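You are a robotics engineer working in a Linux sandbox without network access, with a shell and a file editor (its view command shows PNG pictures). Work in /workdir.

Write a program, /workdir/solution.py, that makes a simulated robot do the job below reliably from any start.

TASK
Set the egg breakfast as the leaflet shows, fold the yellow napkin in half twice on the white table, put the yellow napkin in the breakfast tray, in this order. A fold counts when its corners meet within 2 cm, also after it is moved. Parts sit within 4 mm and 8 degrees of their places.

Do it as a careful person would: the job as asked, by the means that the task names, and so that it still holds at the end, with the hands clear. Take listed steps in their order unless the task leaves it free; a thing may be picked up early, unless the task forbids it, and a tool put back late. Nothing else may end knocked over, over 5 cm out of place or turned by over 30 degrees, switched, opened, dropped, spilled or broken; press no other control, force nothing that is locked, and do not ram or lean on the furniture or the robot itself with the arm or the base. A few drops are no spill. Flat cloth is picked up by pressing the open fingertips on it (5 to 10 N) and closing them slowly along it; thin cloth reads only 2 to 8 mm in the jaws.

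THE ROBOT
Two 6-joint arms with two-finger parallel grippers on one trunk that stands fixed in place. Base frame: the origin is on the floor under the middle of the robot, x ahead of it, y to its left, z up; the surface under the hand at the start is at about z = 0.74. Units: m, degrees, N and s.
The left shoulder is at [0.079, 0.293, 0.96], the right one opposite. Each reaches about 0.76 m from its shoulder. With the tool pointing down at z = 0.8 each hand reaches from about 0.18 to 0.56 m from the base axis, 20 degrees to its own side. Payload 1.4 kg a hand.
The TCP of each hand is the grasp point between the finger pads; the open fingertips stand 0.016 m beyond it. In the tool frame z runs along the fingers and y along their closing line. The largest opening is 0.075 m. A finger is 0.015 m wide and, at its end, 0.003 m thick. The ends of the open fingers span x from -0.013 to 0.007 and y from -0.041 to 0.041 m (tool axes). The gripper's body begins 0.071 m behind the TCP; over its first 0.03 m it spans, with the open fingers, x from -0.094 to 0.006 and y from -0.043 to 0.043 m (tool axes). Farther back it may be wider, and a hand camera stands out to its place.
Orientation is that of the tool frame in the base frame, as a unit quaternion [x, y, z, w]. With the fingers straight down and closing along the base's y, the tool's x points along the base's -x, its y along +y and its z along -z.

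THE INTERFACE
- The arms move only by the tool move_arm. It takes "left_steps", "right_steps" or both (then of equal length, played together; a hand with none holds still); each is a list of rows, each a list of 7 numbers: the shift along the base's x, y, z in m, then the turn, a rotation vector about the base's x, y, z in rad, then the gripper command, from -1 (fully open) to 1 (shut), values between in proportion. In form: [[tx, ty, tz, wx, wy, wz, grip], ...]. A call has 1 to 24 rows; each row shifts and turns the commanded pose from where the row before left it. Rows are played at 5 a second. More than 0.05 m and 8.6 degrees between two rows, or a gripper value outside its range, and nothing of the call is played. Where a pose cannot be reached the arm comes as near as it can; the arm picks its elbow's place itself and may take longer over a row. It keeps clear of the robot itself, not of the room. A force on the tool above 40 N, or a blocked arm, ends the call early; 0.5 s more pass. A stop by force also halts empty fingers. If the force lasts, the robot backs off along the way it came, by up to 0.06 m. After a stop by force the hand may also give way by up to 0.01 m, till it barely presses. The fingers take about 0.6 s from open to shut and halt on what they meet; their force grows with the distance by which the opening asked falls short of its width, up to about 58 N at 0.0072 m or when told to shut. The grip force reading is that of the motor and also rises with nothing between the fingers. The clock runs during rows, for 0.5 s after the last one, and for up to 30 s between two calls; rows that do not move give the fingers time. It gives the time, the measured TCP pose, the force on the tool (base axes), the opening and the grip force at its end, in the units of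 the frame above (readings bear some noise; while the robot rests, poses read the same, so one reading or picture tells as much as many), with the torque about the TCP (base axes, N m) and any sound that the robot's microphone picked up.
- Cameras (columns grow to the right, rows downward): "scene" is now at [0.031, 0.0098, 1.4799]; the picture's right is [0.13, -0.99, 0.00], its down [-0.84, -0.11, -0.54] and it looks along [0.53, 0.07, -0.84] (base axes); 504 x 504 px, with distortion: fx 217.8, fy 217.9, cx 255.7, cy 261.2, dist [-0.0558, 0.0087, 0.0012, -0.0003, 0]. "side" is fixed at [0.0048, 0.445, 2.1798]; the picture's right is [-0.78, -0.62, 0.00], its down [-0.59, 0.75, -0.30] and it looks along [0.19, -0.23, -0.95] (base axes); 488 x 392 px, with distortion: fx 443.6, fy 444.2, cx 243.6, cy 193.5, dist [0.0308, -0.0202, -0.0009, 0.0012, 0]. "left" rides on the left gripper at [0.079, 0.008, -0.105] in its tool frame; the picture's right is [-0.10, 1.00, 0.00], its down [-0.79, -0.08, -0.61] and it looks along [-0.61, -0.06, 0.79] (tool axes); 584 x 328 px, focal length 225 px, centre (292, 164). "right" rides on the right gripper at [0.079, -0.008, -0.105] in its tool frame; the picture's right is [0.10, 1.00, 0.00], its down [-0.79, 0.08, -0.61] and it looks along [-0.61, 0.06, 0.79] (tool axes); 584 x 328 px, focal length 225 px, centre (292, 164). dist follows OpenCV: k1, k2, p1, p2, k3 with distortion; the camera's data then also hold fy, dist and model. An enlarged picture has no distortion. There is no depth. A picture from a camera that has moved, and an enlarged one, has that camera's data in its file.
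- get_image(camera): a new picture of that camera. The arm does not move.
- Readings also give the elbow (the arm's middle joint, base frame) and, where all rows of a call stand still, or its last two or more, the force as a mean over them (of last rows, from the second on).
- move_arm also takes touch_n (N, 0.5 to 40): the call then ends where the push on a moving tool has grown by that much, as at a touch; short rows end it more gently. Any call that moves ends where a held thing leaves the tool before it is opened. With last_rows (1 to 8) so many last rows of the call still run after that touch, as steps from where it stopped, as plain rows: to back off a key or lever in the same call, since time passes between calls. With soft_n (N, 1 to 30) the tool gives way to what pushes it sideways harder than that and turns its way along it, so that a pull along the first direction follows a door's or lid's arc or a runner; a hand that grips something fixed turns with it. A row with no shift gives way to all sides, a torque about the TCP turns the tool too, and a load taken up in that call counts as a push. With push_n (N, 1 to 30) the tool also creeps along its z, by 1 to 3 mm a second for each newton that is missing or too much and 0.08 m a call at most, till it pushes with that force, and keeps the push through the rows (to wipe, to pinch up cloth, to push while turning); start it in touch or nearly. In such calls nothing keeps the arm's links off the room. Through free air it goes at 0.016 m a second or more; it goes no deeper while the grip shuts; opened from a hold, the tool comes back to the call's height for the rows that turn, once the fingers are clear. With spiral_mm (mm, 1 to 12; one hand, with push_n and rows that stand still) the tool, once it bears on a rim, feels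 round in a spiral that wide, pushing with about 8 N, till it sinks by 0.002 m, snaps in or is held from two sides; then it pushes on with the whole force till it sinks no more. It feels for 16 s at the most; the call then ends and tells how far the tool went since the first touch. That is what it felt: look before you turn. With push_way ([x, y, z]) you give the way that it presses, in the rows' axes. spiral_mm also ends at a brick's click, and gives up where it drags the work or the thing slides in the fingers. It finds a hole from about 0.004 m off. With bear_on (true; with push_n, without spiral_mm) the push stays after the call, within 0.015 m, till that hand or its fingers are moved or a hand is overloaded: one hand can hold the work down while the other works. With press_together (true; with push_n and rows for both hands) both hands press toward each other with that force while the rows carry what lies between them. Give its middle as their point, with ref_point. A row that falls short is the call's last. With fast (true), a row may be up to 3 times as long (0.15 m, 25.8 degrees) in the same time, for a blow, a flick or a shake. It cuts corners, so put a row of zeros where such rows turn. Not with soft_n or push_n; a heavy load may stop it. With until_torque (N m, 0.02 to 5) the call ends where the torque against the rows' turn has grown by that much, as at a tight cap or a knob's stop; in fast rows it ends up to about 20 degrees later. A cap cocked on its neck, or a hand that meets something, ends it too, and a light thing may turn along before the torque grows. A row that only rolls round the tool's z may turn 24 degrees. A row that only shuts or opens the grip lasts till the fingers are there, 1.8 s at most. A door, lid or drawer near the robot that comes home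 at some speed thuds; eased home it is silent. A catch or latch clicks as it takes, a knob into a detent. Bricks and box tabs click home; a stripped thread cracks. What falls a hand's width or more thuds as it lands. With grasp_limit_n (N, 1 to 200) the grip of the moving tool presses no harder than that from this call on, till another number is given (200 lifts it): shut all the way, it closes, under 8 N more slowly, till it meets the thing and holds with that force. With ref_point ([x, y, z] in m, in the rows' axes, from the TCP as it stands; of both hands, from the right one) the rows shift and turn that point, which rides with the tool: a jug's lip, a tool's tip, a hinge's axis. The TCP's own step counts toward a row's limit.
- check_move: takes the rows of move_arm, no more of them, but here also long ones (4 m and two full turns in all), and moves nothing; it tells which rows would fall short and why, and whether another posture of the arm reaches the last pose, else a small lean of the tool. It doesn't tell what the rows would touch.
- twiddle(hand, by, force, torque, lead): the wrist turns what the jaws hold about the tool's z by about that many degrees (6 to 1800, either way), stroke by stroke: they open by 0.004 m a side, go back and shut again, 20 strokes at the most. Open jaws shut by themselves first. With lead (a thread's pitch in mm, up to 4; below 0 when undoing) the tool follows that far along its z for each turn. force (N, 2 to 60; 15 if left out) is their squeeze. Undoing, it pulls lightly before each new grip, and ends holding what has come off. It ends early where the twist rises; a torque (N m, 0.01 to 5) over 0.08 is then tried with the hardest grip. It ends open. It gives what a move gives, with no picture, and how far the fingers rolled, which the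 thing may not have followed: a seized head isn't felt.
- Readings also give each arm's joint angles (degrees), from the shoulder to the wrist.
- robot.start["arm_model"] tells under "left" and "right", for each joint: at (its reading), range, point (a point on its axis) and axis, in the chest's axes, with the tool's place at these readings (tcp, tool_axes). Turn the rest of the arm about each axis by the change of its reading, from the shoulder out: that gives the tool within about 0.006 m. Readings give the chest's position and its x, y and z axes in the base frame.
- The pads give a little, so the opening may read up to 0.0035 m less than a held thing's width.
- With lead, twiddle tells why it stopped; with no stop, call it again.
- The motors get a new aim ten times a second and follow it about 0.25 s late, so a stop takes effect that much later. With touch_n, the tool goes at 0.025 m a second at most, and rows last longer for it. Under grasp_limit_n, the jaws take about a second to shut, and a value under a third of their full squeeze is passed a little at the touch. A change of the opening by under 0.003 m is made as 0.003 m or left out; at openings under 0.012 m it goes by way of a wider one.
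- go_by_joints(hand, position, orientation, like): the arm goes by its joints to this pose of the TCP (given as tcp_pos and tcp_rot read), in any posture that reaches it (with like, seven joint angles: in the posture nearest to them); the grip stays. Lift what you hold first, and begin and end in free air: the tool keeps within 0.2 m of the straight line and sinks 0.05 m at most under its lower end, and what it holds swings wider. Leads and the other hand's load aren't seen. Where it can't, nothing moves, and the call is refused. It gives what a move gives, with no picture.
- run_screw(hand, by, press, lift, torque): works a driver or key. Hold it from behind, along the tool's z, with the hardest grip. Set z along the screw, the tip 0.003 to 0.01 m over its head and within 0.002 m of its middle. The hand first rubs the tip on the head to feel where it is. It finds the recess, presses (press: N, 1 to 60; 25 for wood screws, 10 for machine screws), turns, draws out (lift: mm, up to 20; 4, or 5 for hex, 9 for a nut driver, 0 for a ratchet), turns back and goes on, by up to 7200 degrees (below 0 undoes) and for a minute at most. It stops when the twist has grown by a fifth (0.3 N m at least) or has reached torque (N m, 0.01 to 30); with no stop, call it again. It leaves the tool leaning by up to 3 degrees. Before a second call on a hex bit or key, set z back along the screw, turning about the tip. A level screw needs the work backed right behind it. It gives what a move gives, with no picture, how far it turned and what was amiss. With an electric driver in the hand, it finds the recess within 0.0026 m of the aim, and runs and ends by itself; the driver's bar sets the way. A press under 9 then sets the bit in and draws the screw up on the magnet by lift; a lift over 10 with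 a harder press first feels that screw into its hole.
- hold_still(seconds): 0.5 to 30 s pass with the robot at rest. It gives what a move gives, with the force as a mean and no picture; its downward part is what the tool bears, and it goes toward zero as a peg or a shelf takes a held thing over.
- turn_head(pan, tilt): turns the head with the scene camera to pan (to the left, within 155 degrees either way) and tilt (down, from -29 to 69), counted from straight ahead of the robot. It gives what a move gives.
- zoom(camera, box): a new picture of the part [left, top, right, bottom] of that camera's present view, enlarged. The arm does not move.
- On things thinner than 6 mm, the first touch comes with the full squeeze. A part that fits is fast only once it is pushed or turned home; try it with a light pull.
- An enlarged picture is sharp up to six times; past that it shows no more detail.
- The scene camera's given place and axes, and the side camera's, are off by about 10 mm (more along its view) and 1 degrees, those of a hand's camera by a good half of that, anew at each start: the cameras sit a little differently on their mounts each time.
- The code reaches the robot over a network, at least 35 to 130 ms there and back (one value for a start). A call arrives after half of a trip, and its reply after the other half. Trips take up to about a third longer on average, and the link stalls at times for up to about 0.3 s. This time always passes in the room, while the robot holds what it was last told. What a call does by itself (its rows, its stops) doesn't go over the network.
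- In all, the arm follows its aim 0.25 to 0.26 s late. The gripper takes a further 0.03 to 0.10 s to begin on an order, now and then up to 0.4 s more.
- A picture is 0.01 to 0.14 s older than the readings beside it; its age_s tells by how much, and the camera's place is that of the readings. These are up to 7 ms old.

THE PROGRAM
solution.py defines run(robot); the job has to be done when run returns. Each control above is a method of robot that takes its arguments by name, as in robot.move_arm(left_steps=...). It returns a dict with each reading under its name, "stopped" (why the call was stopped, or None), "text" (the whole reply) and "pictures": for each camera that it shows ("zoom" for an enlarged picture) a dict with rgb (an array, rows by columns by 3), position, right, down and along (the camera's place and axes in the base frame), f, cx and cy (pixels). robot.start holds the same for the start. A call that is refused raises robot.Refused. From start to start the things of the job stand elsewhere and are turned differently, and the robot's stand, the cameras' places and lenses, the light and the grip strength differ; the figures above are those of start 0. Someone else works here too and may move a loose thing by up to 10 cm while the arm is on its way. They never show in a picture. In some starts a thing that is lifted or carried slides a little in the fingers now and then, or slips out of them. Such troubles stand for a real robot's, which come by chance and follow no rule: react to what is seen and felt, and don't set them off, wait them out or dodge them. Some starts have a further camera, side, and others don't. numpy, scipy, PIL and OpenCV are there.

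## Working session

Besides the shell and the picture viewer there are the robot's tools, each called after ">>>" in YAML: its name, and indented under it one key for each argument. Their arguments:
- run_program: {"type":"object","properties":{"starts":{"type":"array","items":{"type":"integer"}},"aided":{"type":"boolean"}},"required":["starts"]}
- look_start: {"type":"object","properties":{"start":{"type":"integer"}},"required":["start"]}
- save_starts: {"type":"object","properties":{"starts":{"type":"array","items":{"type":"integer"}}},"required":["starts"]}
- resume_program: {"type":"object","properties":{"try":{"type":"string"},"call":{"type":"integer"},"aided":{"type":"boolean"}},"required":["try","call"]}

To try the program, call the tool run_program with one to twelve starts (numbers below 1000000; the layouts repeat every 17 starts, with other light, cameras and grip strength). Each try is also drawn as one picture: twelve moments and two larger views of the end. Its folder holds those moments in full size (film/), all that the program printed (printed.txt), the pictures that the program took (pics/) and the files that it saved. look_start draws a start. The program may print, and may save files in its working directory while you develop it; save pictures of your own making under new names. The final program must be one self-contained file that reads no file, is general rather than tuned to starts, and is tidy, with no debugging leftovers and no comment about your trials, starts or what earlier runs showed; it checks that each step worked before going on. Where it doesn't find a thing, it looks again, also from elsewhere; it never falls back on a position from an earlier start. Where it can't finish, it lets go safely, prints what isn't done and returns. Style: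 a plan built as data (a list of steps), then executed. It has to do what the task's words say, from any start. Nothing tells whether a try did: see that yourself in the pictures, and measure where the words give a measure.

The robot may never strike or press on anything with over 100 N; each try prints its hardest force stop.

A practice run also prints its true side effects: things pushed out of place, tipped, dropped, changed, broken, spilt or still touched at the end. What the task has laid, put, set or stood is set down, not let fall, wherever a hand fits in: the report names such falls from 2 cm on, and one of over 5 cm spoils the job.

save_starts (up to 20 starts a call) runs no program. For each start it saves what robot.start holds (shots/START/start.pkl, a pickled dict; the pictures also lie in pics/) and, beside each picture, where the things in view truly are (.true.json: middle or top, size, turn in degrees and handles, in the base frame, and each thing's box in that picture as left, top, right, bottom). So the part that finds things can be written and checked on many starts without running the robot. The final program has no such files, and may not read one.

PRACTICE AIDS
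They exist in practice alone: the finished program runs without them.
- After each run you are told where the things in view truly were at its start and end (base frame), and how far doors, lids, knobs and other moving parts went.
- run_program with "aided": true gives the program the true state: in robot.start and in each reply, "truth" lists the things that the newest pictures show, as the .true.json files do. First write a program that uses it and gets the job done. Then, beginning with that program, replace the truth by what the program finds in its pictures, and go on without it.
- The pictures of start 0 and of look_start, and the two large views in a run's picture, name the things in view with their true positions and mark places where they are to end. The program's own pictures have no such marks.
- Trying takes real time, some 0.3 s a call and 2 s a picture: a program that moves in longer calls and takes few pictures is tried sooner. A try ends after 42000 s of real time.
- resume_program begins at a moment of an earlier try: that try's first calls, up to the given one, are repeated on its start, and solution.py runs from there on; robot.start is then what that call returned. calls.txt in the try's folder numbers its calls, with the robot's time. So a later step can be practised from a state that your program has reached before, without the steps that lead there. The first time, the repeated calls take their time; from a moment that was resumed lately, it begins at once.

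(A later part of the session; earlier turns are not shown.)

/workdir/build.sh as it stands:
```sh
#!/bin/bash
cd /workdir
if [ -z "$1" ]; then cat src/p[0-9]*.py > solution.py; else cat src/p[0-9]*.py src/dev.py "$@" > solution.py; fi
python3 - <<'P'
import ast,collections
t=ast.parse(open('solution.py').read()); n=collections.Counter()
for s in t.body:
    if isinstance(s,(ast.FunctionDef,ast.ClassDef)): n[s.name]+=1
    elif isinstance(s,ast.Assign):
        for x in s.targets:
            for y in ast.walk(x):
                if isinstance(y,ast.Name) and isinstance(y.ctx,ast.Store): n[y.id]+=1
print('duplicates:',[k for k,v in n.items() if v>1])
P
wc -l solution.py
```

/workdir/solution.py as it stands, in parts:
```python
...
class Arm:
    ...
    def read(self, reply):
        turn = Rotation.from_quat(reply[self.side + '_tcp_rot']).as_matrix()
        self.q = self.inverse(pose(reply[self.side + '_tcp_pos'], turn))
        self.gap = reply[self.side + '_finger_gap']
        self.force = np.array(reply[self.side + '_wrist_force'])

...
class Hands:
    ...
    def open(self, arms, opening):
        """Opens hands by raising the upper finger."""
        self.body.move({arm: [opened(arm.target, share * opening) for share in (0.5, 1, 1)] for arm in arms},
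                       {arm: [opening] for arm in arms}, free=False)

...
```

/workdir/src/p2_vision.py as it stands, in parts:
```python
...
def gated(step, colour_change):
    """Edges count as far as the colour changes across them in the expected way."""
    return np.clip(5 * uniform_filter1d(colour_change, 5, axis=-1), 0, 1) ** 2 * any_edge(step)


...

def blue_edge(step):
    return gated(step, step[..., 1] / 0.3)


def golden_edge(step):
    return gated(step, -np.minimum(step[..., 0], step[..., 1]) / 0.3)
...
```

```bash
cd /workdir && python3 - <<'P'
p='src/p2_vision.py'; s=open(p).read()
old='''def blue_edge(step):
    return gated(step, step[..., 1] / 0.3)


'''
assert old in s; open(p,'w').write(s.replace(old,''))
P
./build.sh && cp solution.py tmp/final_042.py && python3 -c "import solution" && cat src/p9c*.py
```

```text
duplicates: []
2857 solution.py


# ---------------------------------------------------------------- folding the napkin

def swerve(levers, paths):
    """How far the flat napkin turns as a fingertip draws it along each of some paths.

    Points are complex numbers, and the levers run from the napkin's middle to the fingertip.
    """
    turns, gyration = 0, 0.135
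    for step in np.diff(paths, axis=0):
        turns = turns + (np.conj(levers * np.exp(1j * turns)) * step).imag / (gyration ** 2 + np.abs(levers) ** 2)
    return turns


def complex_of(point):
    return point[0] + 1j * point[1]


class Bite:
    """How a corner is drawn over the table's left edge and gripped there (mm).

    These are the cloth's thickness, how far the corner juts out, and how far from the near hem the fingers take it.
    The drawing finger, which points that far below level (degrees), presses `ahead` of the near hem and `inward` along it.
    """

    def __init__(self, thickness, overhang, tail, ahead, inward, pitch=32, gain=1.0):
        self.thickness, self.overhang, self.tail = thickness * MM, overhang * MM, tail * MM
        self.ahead, self.inward, self.pitch, self.gain = ahead * MM, inward * MM, pitch, gain

    def spot(self, corner, along):
        return on_table(corner + self.ahead * np.cross(along, Z) - self.inward * along, self.thickness)


SHEET, STRIP, PACKET = Bite(2, 25, 21, 60, 52, gain=1.07), Bite(4, 26, 26, 55, 50), Bite(8, 34, 12, 48, 48, pitch=40)


class Folder:
    """Folds the napkin and lays it in the tray.

    Cloth is taken by its faces: the left hand grips what has been drawn over the table's left edge, and the right hand
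    grips the hem that the left hand has raised.  Corners are counted anticlockwise from the far right one.
    """
    SAIL = unit([0.145, 0.11, 0.275])

    def __init__(self, cell):
        self.cell, self.body, self.belief, self.hands = cell, cell.body, cell.belief, Hands(cell)
        self.left, self.right = self.body.arms
        self.width, self.length, self.yaw = 0.0, 0.0, 90 * DEG

    # ---- seeing

    def outline(self, arm=None, height=MM, around=None):
        """The napkin as a hand or, with no arm, the head sees it; the head looks to the left of the tray by default."""
        if arm:
            return Outline(self.belief.look(arm, around), self.cell.whites[arm.side], height)
        y = self.belief.tray[1, 3]
        picture = self.belief.look(None, box(0.18, 0.75, y + 0.08, y + 0.62) if around is None else around)
        for arm in self.body.arms:
            for centre, radius in zip(*arm.spheres(arm.pose, arm.gap)):
                picture.block(np.tile(centre, (3, 1)), radius * picture.scale(centre))
        return Outline(picture, self.cell.whites['scene'], height)

    def survey(self, height=MM, yaw=0.0):
        """The napkin's outline and corners, seen with the arms out of the way, and with the head turned if need be."""
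        self.cell.park(*self.body.arms)
        for pan in (None, 25, 0):
            if pan is not None:
                self.body.turn_head(pan, 57)
            with suppress(Trouble):
                outline = self.outline(None, height, None if pan is None else box(0.18, 0.8, -0.3, 0.65))
                return outline, outline.square(yaw)
        raise Trouble('the napkin is not to be seen')

    def measure(self):
        """The corners of the flat napkin, of which the tray may hide the first."""
        corners = self.survey()[1]
        corners[0] = corners[1] + corners[3] - corners[2]
        width, length = map(norm, sides(corners))
        if abs(norm(corners[2] - corners[0]) - norm(corners[3] - corners[1])) > 0.06 or min(width, length) < 0.3:
            raise Trouble('the napkin does not lie flat')
        self.width, self.length = max(self.width, width), max(self.length, length)
        return corners

    def strip(self):
        return self.folded(self.width, self.length / 2, 2 * MM)

    def packet(self):
        return self.folded(self.width / 2, self.length / 2, 3 * MM, self.yaw)

    def folded(self, width, length, height, yaw=0.0):
        """The corners of the napkin, which should have been folded to about this size."""
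        corners = self.survey(height, yaw)[1]
        if np.abs(np.linalg.norm(sides(corners), axis=1) - [width, length]).max() > 0.045:
            raise Trouble('the fold has not come out square')
        return corners

    def corner(self, arm, near, ways, reach, height=2 * MM):
        """A corner on the table as a hand or the head sees it, or where it is expected if it is hidden."""
        with suppress(Trouble):
            return on_table(self.outline(arm, height).corner(near, ways, reach))
        return near

    def jutting(self, near, along, bite):
        """The corner by the table's edge as if it didn't droop, seen from the left hand straight above the edge."""
        arm, edge = self.left, self.cell.left
        above = on_table(near) + np.array([36 - 90 * max(along[0], 0), -14, 57]) * MM
        self.cell.travel({arm: self.hands.posture(arm, above, slanted(-47, 40), (15, 25, 10))}, {arm: 0})
        outline = self.outline(arm, bite.thickness / 2)
        (x, y), close = outline.points[:, :2].T, outline.around(near, 0.07)
        hem = outline.outermost(close & (np.abs(y - min(edge, near[1]) + 13 * MM) < 9 * MM), np.cross(Z, along))
        tip = outline.outermost(close & (np.abs(x - hem[0] - 0.02) < 0.02), Y)
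        return on_table(hem + along * (tip[1] + 0.08 * max(tip[1] - edge, 0) - hem[1]) / along[1])

    def holds(self, arm):
        return 0.3 * MM < arm.gap < 14 * MM

    def insist(self, *arms):
        if not all(map(self.holds, arms)):
            raise Trouble('the napkin has slipped out')

    # ---- moving it over the table

    def free(self):
        """Draws the napkin out from under the tray if that stands on it, while the right hand lifts the tray's rim."""
        for _ in range(3):
            corners = self.measure()
            hem = corners[0] + np.linspace(0, 1, 30)[:, None] * (corners[3] - corners[0])
            gap = (np.abs(apply(inv(self.belief.tray), hem)[:, :2]) - TRAY.HALF).max(1).min()
            if gap > 3 * MM:
                return
            rim, spot = self.lift_rim(), on_table(corners.mean(0) + 0.11 * Y, SHEET.thickness)
            try:
                self.haul([spot, spot + (18 * MM - gap) * Y])
            finally:
                self.lower_rim(rim)
            self.cell.find_tray()
        raise Trouble('the tray stands on the napkin')

    def lift_rim(self):
        """Tips the tray a little by its left wall.  Returns the tool's pose for setting it down."""
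        arm, tray, opening = self.right, self.belief.tray, 35 * MM
        out = tray[:3, 0] * np.sign(tray[1, 0])
        ahead = np.cross(out, Z)
        rim = tray[:3, 3] + (TRAY.HALF[0] - TRAY.WALL / 2) * out - 0.01 * ahead + 11 * MM * Z
        T = self.hands.posture(arm, rim, pointing(heading(ahead), 20 * DEG), (5, 40, 2), [0.06 * Z], opening=opening, room=2 * MM)
        self.cell.travel({arm: shifted(T, 0.06 * Z)}, {arm: opening})
        self.body.move({arm: arm.line(shifted(T, 0.025 * Z), 0.07)}, rest=1)
        self.body.settle({arm: arm.target}, MM, 2)
        self.body.move({arm: arm.line(T, 0.05)}, rest=1)
        self.body.grip(arm, 0, 4)
        self.body.grip(arm, 0, 2)
        if abs(arm.gap - TRAY.WALL) < 6 * MM:
            tipped = nudge(np.r_[0, 0, 0, 3.6 * DEG * ahead], tray[:3, 3] - TRAY.HALF[0] * out) @ T
            self.body.move({arm: arm.line(tipped, 0.04)}, rest=2, free=False, pushes=[2 * Z])
        return T

    def lower_rim(self, T):
        arm = self.right
        self.body.move({arm: arm.line(T, 0.04)}, rest=1, free=False)
        self.body.grip(arm, 35 * MM, 3)
        self.body.move({arm: arm.line(shifted(T, 0.06 * Z), 0.07)}, free=False)
        self.cell.park(*self.body.arms)

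    def haul(self, points):
        wish = pointing(heading(points[len(points) // 2] - self.left.base))
        self.hands.drag(self.left, points, wish, (25, 15, 60), 7)

    @property
    def nearest(self):
        """How near to the robot the left hand can grip at the table's edge."""
        return 0.345 if self.cell.left < 0.388 else 0.325

    @property
    def tray_side(self):
        """How far to the left the tray reaches."""
        return apply(self.belief.tray, TRAY.HALF[0] * np.array([X, -X]))[:, 1].max()

    def bring(self):
        """Draws the flat napkin to where both hands can take its near hem.  Returns its corners."""
        for attempt in range(4):
            corners = self.measure()
            spot = complex_of(SHEET.spot(corners[2], unit(sides(corners)[0])))
            path = spot + np.linspace(0, 1j, 12) * (self.cell.left + SHEET.overhang - corners[2, 1]) / SHEET.gain
            later = path[-1] + (complex_of(corners.T) - spot) * np.exp(1j * swerve(spot - complex_of(corners.mean(0)), path))
            misses = [(self.nearest - later[2].real) / (6 * MM), (0.316 - later[3].real) / (6 * MM), (later[2].real - 0.38) / 0.02,
                      abs(np.angle(later[1] - later[2]) + 3 * DEG) / (7 * DEG)]
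            course = self.course(corners)
            if max(misses) < 1 + 0.8 * attempt or norm(course[-1] - course[0]) < 8 * MM:
                return corners
            self.haul(course)
        raise Trouble('the napkin cannot be brought within reach')

    def course(self, corners):
        """The fingertip's way that brings the flat napkin beside the table's edge, and turns it square as it trails."""
        corner, left, far = map(complex_of, (corners[2], *sides(corners)))
        u, v, bulge = (grid.ravel() for grid in np.meshgrid(*[np.linspace(0.1, 0.9, 12)] * 2, np.linspace(-0.16, 0.16, 5)))
        spots, levers = corner - u * left + v * far, (0.5 - u) * left + (v - 0.5) * far
        goal = np.clip(corner.real, self.nearest, 0.36) + 1j * (self.cell.left - 0.02)
        shares, turns = np.linspace(0, 1, 25)[:, None], 4 * DEG - np.angle(far)
        for _ in range(2):
            ways = goal + (spots - corner) * np.exp(1j * turns) - spots
            paths = spots + shares * ways * (1 + 4j * bulge * (1 - shares))
            turns = swerve(levers, paths)
        lacks = [np.abs(turns + np.angle(far) - 4 * DEG) / (4 * DEG), np.abs(bulge) / 0.12,
                 (paths.imag.max(0) - self.cell.left + 0.023) / 0.002, (max(self.cell.near + 0.03, 0.265) - paths.real.min(0)) / 0.005,
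                 (0.07 - (np.conj(levers) * ways).real / np.abs(ways)) / 0.05,
                 (np.abs(paths - complex_of(self.left.base)).max(0) - 0.5) / 0.04]
        best = paths[::4, (np.maximum(lacks, 0) ** 2).sum(0).argmin()]
        return [np.array([point.real, point.imag, TABLE + SHEET.thickness]) for point in best]

    # ---- taking it at the table's edge

    def by_edge(self, x):
        """Gives the open left hand's pose at the table's edge, for a height of the lower fingertip and a share of the way out."""
        point, out = np.array([x, self.cell.left + 9 * MM, TABLE + 6 * MM]), np.array([-0.03, 0.05, 0])
        R = self.hands.posture(self.left, point, slanted(-47, 27), (15, 25, 10), [out - 0.015 * Z, out + 0.06 * Z], opening=OPEN)[:3, :3]
        return lambda height, share=0.0: opened(held_at(on_table(point + share * out, height), R, END), OPEN)

    def reach_under(self, at, height):
        """Brings the open left hand down beside the table, and near to its edge on a slope that clears a curled corner."""
        arm = self.left
        self.cell.travel({arm: at(0.03, 1)}, {arm: OPEN})
        self.body.move(through({arm: [arm.target, at(height + 0.018, 1), at(height, 0.4)]}, 0.08), rest=1)
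        self.body.settle({arm: arm.target}, 2 * MM, 1)

    def find_edges(self):
        """Sees where the table ends beside the napkin, and has the left hand feel exactly where that is."""
        outline, corners = self.survey()
        start, white = on_table(corners[2] + 0.02 * X - 0.02 * Y), self.cell.whites['scene']
        self.cell.left = table_edge(outline.picture, white, start, Y, 0.35 * X)
        self.cell.near = -table_edge(outline.picture, white, start, -X, -0.35 * Y)
        self.cell.backdrop.pose[0, 3] = max(self.cell.backdrop.pose[0, 3], corners[:, 0].max() + 0.02)
        arm, at = self.left, self.by_edge(self.nearest + 0.035)
        self.reach_under(at, -0.02)
        spot = self.hands.touch(arm, at(-0.02), Y, self.cell.left, 3, 8 * MM)
        felt = apply(arm.pose, spot)[1]
        self.cell.left = np.clip(self.cell.left, felt - 15 * MM, felt + 5 * MM)
        self.belief.feel(arm, spot, Y, self.cell.left)
        self.body.move(through({arm: [arm.pose, at(-0.02, 1), at(0.03, 1)]}, 0.08), free=False)

    def present(self, corner, along, bite):
        """Draws the cloth until a corner juts over the table's edge, and returns where that corner is.

        The near hem runs `along` to the corner.
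        """
        for attempt in range(5):
            lack = self.cell.left + bite.overhang - corner[1]
            if abs(lack) > (4 + attempt) * MM:
                spot = bite.spot(corner, along)
                points = [spot, spot + lack / bite.gain * Y]
                corner = corner + bite.gain * self.hands.drag(self.left, points, slanted(-48, bite.pitch), (15, 25, 10), 4.5)
            elif attempt:
                return corner
            corner = self.jutting(corner, along, bite)
        raise Trouble("the napkin cannot be drawn over the table's edge")

    def grip(self, corner, bite):
        """Raises the lower finger under the jutting cloth, and shuts the upper one on it.  Tells whether that holds it."""
        arm, at, low = self.left, self.by_edge(corner[0] + bite.tail), -bite.overhang - 8 * MM
        self.reach_under(at, low)
        for gap in np.array([5, 10, 15]) * MM:
            under = against(at(low), OPEN, Y, self.cell.left + gap)
            up = shifted(under, (6 * MM - low) * Z)
            self.body.move({arm: arm.line(under, 0.05) + [under] + arm.line(up, 0.05, under)}, rest=1, free=False)
            if up[2, 3] - arm.pose[2, 3] < 14 * MM:
                openings, shut = np.linspace(OPEN, 0, 7), opened(shifted(up, 2 * MM * Z), -OPEN)
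                self.body.move({arm: [opened(shut, opening) for opening in openings[1:]]}, {arm: openings}, rest=3, free=False)
                if self.holds(arm):
                    return True
                break
        self.body.grip(arm, 0.05, 2)
        self.hands.draw({arm: [0.03 * Y, 0.045 * Y + 0.08 * Z]})
        return False

    def take(self, find, bite):
        """Takes the cloth with the left hand by the third of the corners that `find` gives.  Returns where they all lay then."""
        for _ in range(3):
            corners = on_table(find())
            with suppress(Trouble):
                corner = self.present(corners[2], unit(corners[2] - corners[3]), bite)
                if self.grip(corner, bite):
                    return corners + corner - corners[2]
< truncated lines 286-355 >
...089, 0.149, 0.68, 0.034), key(0.052, 0.11, 0.8, 0.04), key(0.032, 0.09, 0.9, 0.023),
                          key(0.02, 0.074, 0.95, 0.011)], 0.085, rest=1)
        self.insist(arm)
        other = self.corner(arm, other, (-ahead, -along), 0.045, 3 * MM)
        self.hands.glide([key(0.006, 0.04, 1, 0.002)], 0.06, rest=1)
        other = self.corner(arm, other, (-ahead, -along), 0.03, 3 * MM)
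        self.hands.glide([key(0.001, 0.026, 1), key(0, 0.016, 1)], 0.04, rest=1)
        room = np.clip((other[1] - self.tray_side - 0.01) / 0.04, 0, 1)
        out = unit(-room * along - (1 - 0.65 * room) * ahead)
        self.body.play({arm: [arm.aim] * 3}, {arm: [12 * MM]})
        self.hands.draw({arm: [0.01 * out + 0.004 * Z, 0.046 * out + 0.008 * Z, 0.052 * out + 0.06 * Z]})
        Corner(self, self.packet()[2], unit(ahead + along)).tidy()

    # ---- into the tray

    def turn_packet(self):
        """Turns the packet until its loose corners point over the table's edge.  Returns its corners, those third."""
        goal = -20 * DEG
        for attempt in range(4):
            corners = self.packet()
            lack = goal - heading(corners[0] - corners[2]) - 45 * DEG
            if abs(lack) < (15 + 5 * attempt) * DEG:
                return corners
            middle, lever = on_table(corners.mean(0), PACKET.thickness), unit(corners[2] - corners[0])
            self.hands.wheel(self.left, middle + 0.055 * lever, middle - 0.082 * lever, lack)
            self.yaw = goal
        raise Trouble('the folded napkin cannot be turned')

    def put_in_tray(self):
        """Lifts the packet by its four loose corners, and lays it on the tray's bed from the opposite corner on."""
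        corners, arm, tray = self.take(self.turn_packet, PACKET), self.left, self.belief.tray
        start, way, diagonal = fingertips(arm.target), unit(corners[0] - corners[2]), np.hypot(self.width, self.length) / 2
        hang, skew = diagonal - (start - corners[2]) @ way, wrap(heading(arm.target[:3, 2]) - heading(way)) / DEG
        across = level(wrap(4 * heading(tray[:3, 0])) / 4 - 45 * DEG)
        far = apply(tray, TRAY.BED) + (diagonal / 2 + 0.004) * across

        def key(point, way, pitch=45):
            return {arm: (point, rot(heading(way) * Z) @ rot(pitch * DEG * Y) @ slanted(skew, 0), (40, 12, 15))}

        def over(back, height, pitch=45):
            return key(far - back * across + height * Z, across, pitch)

        self.hands.glide([key(start + out * way + up * Z, way, pitch) for out, up, pitch in
                          ((0.005, 0.04, 32), (0.04, 0.125, 42), (0.1, hang + 0.005, 45), (0.12, hang + 0.05, 45))], 0.09, rest=2)
        self.insist(arm)
        back = next((back for back in np.arange(0.004, 0.07, 0.005) if arm.margin(held_at(
            far - back * across + (hang + 0.03) * Z, slanted(heading(far - arm.base) / DEG, 12), END)) > 6 * DEG), 0.07)
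        halfway = on_table((start + 0.12 * way + far - back * across) / 2, hang + 0.055)
        self.hands.glide([key(halfway, way + across), over(back, hang + 0.03)], 0.12, rest=3)
        self.hands.glide([over(back, hang - 0.005), over(max(back + 0.025, 0.042), hang - 0.035), over(0.102, hang - 0.095),
                          over(hang - 0.06, 0.07, 38), over(hang - 0.026, 0.04, 31), over(hang - 0.015, 0.026, 28)], 0.06, rest=1)
        self.insist(arm)
        self.body.move({arm: [opened(arm.target, opening * MM) for opening in (4, 8, 8)]}, {arm: [18 * MM]}, free=False)
        self.hands.draw({arm: [-0.012 * across + 0.006 * Z, -0.03 * across + 0.016 * Z, -0.04 * across + 0.07 * Z]})
        Corner(self, far - (diagonal - 0.012) * across, across, TRAY.FLOOR).tidy(11 * MM)

    def check_tray(self):
        """Looks whether the folded napkin lies within the tray's bed."""
        self.cell.park(*self.body.arms)
        tray = self.belief.tray
        outline = self.outline(None, 0.015, apply(tray, box(-0.17, 0.17, -0.22, 0.15, 0, 0.02)))
        if np.abs(apply(inv(tray), outline.points) - TRAY.BED)[:, :2].max() > TRAY.HALF[0] + 0.015:
            raise Trouble('the napkin does not lie within the tray')

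    def let_go(self):
        """Lowers what the hands still hold to the table, lets go of it and clears the hands away."""
        arms = [arm for arm in self.body.arms if arm.opening == 0 and self.holds(arm)]
        with suppress(Trouble):
            if arms:
                self.hands.draw({arm: [min(0, TABLE + 0.03 - fingertips(arm.target)[2]) * Z] for arm in arms})
                self.hands.open(arms, 0.03)
                self.hands.draw({arm: [0.06 * Z - 0.04 * arm.target[:3, 2]] for arm in arms})
        self.cell.park(*self.body.arms)


class Drape:
    """The first fold, from when both hands hold the near hem, each some way in from its corner.

    Places count from the middle of the lane's near end: `ahead` along it, and `left` across it.
    """

    def __init__(self, folder, insets, tail):
        self.folder, self.hands, self.insets = folder, folder.hands, insets
        self.arms = left, right = folder.body.arms
        self.tails = {left: tail + 10 * MM, right: 30 * MM}
        edge, tray = folder.cell.left, folder.tray_side
        self.yaw, self.back = (4 * DEG, 0.068) if edge > 0.448 else (0.0, 0.088)
        self.ahead, self.left = level(self.yaw), level(self.yaw + np.pi / 2)
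        middle = np.array([0.365, np.clip(tray + folder.width / 2 + 0.04, edge - 0.195, edge - 0.178), TABLE])
        self.lane = {arm: middle + arm.sign * folder.width / 2 * self.left for arm in self.arms}
        self.corners, self.drop = dict(self.lane), folder.length - 0.02
        self.hem = unit(fingertips(left.target) - fingertips(right.target))
        self.skew = np.arcsin(self.hem @ right.target[:3, 2]) / DEG + 4

    def key(self, ahead, height, pitches, landing=False):
        """The held corners that far ahead of the lower ones and above them, with the hands pitched down by so many degrees."""
        left, right = self.arms
        wishes = {left: (rot(pitches[0] * DEG * Y) @ slanted(-48, 27), (15, 20, 25)),
                  right: (rot(pitches[1] * DEG * Y) @ slanted(self.skew, 0), (45, 6, 20))}
        return {arm: (self.corners[arm] + (ahead + self.tails[arm]) * self.ahead
                      + (height + (0.03 - self.tails[arm]) / 2) * Z
                      - (arm.sign * (self.insets[arm] - (1 + 3.5 * landing) * MM) + 3 * landing * MM) * self.left,
                      rot(self.yaw * Z) @ wish, leeway)
                for arm, (wish, leeway) in wishes.items()}

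    def top(self):
        return self.key(-self.back, self.drop + 0.02, (36, 25))

    def hang(self):
        """Lifts the napkin clear of the table, keeping the hem just slack."""
        (left, right), top = self.arms, self.top()
        starts, ends = (np.array(points) for points in ([fingertips(arm.target) for arm in self.arms], [top[arm][0] for arm in self.arms]))
        keys = []
        for share, up in ((0.12, 0.16), (0.35, 0.42), (0.6, 0.68), (0.82, 0.88)):
            hem = rot(share * between(self.hem, self.left)) @ self.hem
            middle = starts.mean(0) + [share * up, share, up] * (ends - starts).mean(0)
            half = ((1 - share) * norm(starts[0] - starts[1]) + share * norm(ends[0] - ends[1]) - 6 * MM) / 2
            ahead = unit(np.cross(hem, Z))
            frame = np.c_[ahead, hem, np.cross(ahead, hem)] @ rot((90 - 65 * share) * DEG * Y)
            keys.append({left: (middle + half * hem, blend(left.target, pose(rotation=top[left][1]), share)[:3, :3], top[left][2]),
                         right: (middle - half * hem, frame @ slanted(self.skew, 0), top[right][2])})
        self.hands.glide(keys + [top], 0.11, rest=3)
        self.folder.insist(*self.arms)

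    def see_inset(self, arm):
        """Sees how far the hanging napkin sticks out beside the fingers, on their camera's side."""
        with suppress(Trouble):
            x, y, _ = self.folder.outline(arm).in_tool(arm.pose, 12 * MM).T
            seen = x[(np.abs(y - 2 * MM) < 0.01) & (x < 0.1)].max(initial=0) - 6 * MM
            self.insets[arm] = np.clip(seen, self.insets[arm] - 0.012, self.insets[arm] + 0.012)

    def see_hem(self):
        """Sees where the lower corners have come to lie.  The right arm may hide its own."""
        left, right = self.arms
        with suppress(Trouble):
            outline = self.folder.outline(None, 2 * MM)
            self.corners[left] = on_table(outline.corner(self.corners[left], (-self.ahead, self.left), 0.11))
            self.corners[right] = on_table(outline.hem_end(self.corners[left], -self.folder.width * self.left, -self.ahead))
            seen = on_table(outline.corner(self.corners[right], (-self.ahead, -self.left), 0.04))
            if (seen - self.corners[right]) @ self.left < 0.016:
                self.corners[right] = seen

    def sight(self, reach):
        """Has each hand see the corner under it.  Tells whether both are there, with no pleat in the hem between them."""
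        before, (left, right) = dict(self.corners), self.arms
        for arm in self.arms:
            self.corners[arm] = self.folder.corner(arm, before[arm], (-self.ahead, arm.sign * self.left), reach, 3 * MM)
        return (all(self.corners[arm] is not before[arm] for arm in self.arms)
                and norm(self.corners[left] - self.corners[right]) > self.folder.width - 0.028)

    def lay_out(self):
        """Lays the free half on the table, and brings the held corners back over the free ones."""
        key, glide, drop = self.key, self.hands.glide, self.drop
        glide([key(0.015 - self.back, drop - 0.008, (36, 25)), key(0.02, drop - 0.026, (40, 25)),
               key(0.07, drop - 0.052, (40, 23)), key(0.11, drop - 0.082, (40, 20)), key(0.143, 0.22, (40, 18))], 0.08)
        self.see_hem()
        glide([key(self.folder.length / 2 - 0.022, 0.18, (40, 15))], 0.07)
        self.see_hem()
        glide([key(0.111, 0.164, (36, 15)), key(0.052, 0.114, (25, 22)), key(0.026, 0.07, (14, 28))], 0.07, rest=1)
        self.folder.insist(*self.arms)

    def take_up(self):
        """Lifts the napkin clear again, with its hem drawn tauter."""
        keys = [self.key(0.06, 0.125, (25, 22)), self.key(0.12, 0.18, (38, 17))]
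        self.corners, self.insets = dict(self.lane), {arm: inset - 2.5 * MM for arm, inset in self.insets.items()}
        keys += [self.key(0.1, self.drop - 0.06, (40, 20)), self.key(0.01, self.drop, (40, 25)), self.top()]
        self.hands.glide(keys, 0.12, rest=8)

    def fold(self):
        self.hang()
        self.see_inset(self.arms[1])
        self.lay_out()
        for _ in range(2):
            if self.sight(0.045):
                break
            self.take_up()
            self.lay_out()
        else:
            self.sight(0.07)
        self.hands.glide([self.key(0.011, 0.043, (4, 31), True)], 0.05, rest=1)
        self.sight(0.02)
        self.hands.glide([self.key(0, 0.024, (0, 31), True), self.key(-0.005, 0.015, (0, 31), True)], 0.04, rest=1)
        self.release()

    def release(self):
        """Draws the fingers out from the corners."""
        left, right = self.arms
        for arm, up in ((right, 0.011), (left, 0.008)):
            self.hands.open([arm], 18 * MM)
            out = -unit(flat(arm.target[:3, 2]))
            self.hands.draw({arm: [0.034 * out + up * Z, 0.048 * out + 2 * up * Z, 0.052 * out + 0.06 * Z]})


class Corner:
    """Loose corners of the folded napkin that lie on one another, on a floor at some height, and the hand that evens them."""
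    SPAN = 28 * MM

    def __init__(self, folder, tip, inward, floor=0.0):
        self.folder, self.hands, self.cell = folder, folder.hands, folder.cell
        self.tip, self.inward, self.floor = on_table(tip, floor), inward, floor
        self.arm, self.other = sorted(folder.body.arms, key=lambda arm: norm(arm.base - tip))

    def tidy(self, allowed=6 * MM):
        """Strokes the layers flat, and draws the top one on for as long as it falls short of the others by more than is allowed."""
        self.cell.park(self.other)
        with suppress(Trouble):
            self.smooth()
            for _ in range(4):
                shortfalls = self.shortfalls()
                hem = int(shortfalls[1][0] > shortfalls[0][0])
                if shortfalls[hem][0] < allowed:
                    break
                self.draw_on(hem, *shortfalls[hem])

    def look(self, reach=0.025):
        outline = self.folder.outline(self.arm, self.floor + 2 * MM)
        self.tip = outline.corner(self.tip, [rot(turn * DEG * Z) @ -self.inward for turn in (45, -45)], reach)
        return outline

    def shortfalls(self):
        return self.look().shortfalls(self.tip, self.inward)

    def hover(self, point, wish, leeway, opening=0.0):
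        """Brings the hand over a point, and returns its pose there on the floor."""
        arm, needs = self.arm, dict(opening=opening, room=4 * MM)
        T = self.hands.posture(arm, on_table(point, self.floor), wish, leeway, [0.06 * Z], **needs)
        if self.hands.crowding(arm, T, **needs) > 4 or norm(rotvec(wish.T @ T[:3, :3]) / np.radians(leeway)) > 2.5:
            raise Trouble("the napkin's corner is out of reach")
        self.cell.travel({arm: shifted(T, 0.06 * Z)}, {arm: opening})
        return T

    def smooth(self):
        """Strokes the layers flat, from within."""
        arm = self.arm
        T = self.hover(self.tip + 0.03 * self.inward, pointing(heading(self.tip - arm.base)), (12, 12, 60))
        self.look(0.045)
        T = held_at(self.tip + 0.016 * self.inward + MM * Z, T[:3, :3], END)
        self.folder.body.move(through({arm: [arm.target, shifted(T, 0.035 * self.inward + 0.03 * Z), shifted(T, 0.012 * Z)]}, 0.06), free=False)
        try:
            self.hands.touch(arm, T, Z, fingertips(T)[2], 3)
        finally:
            self.hands.rise(arm, 0.09)

    def across(self, way):
        """The tool's rotation that points down and closes along a way."""
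        return max((pointing(heading(side * np.cross(Z, way))) for side in (1, -1)), key=lambda R: R[:, 0] @ (self.arm.base - self.tip))

    def draw_on(self, hem, lack, spot, way):
        """Draws the top layer towards a hem with one fingertip, while the other pins the layers that show there."""
        arm, opening = self.arm, min(lack, 0.02) + self.SPAN
        T = self.hover(spot + (opening / 2 + 4.5 * MM) * way, rot(3 * DEG * np.cross(way, Z)) @ self.across(way), (3, 8, 8), opening)
        again, seen, _ = self.shortfalls()[hem]
        if again > lack / 2:
            travel = min((lack + again) / 2, 0.018) + 3 * MM
            openings = np.linspace(opening, opening - travel, 1 + round(travel / 0.005))[1:]
            try:
                self.hands.press(arm, shifted(T, flat(seen - spot)), 6)
                self.folder.body.play({arm: [arm.aim] * (len(openings) + 3)}, {arm: openings})
            finally:
                self.hands.rise(arm)
```

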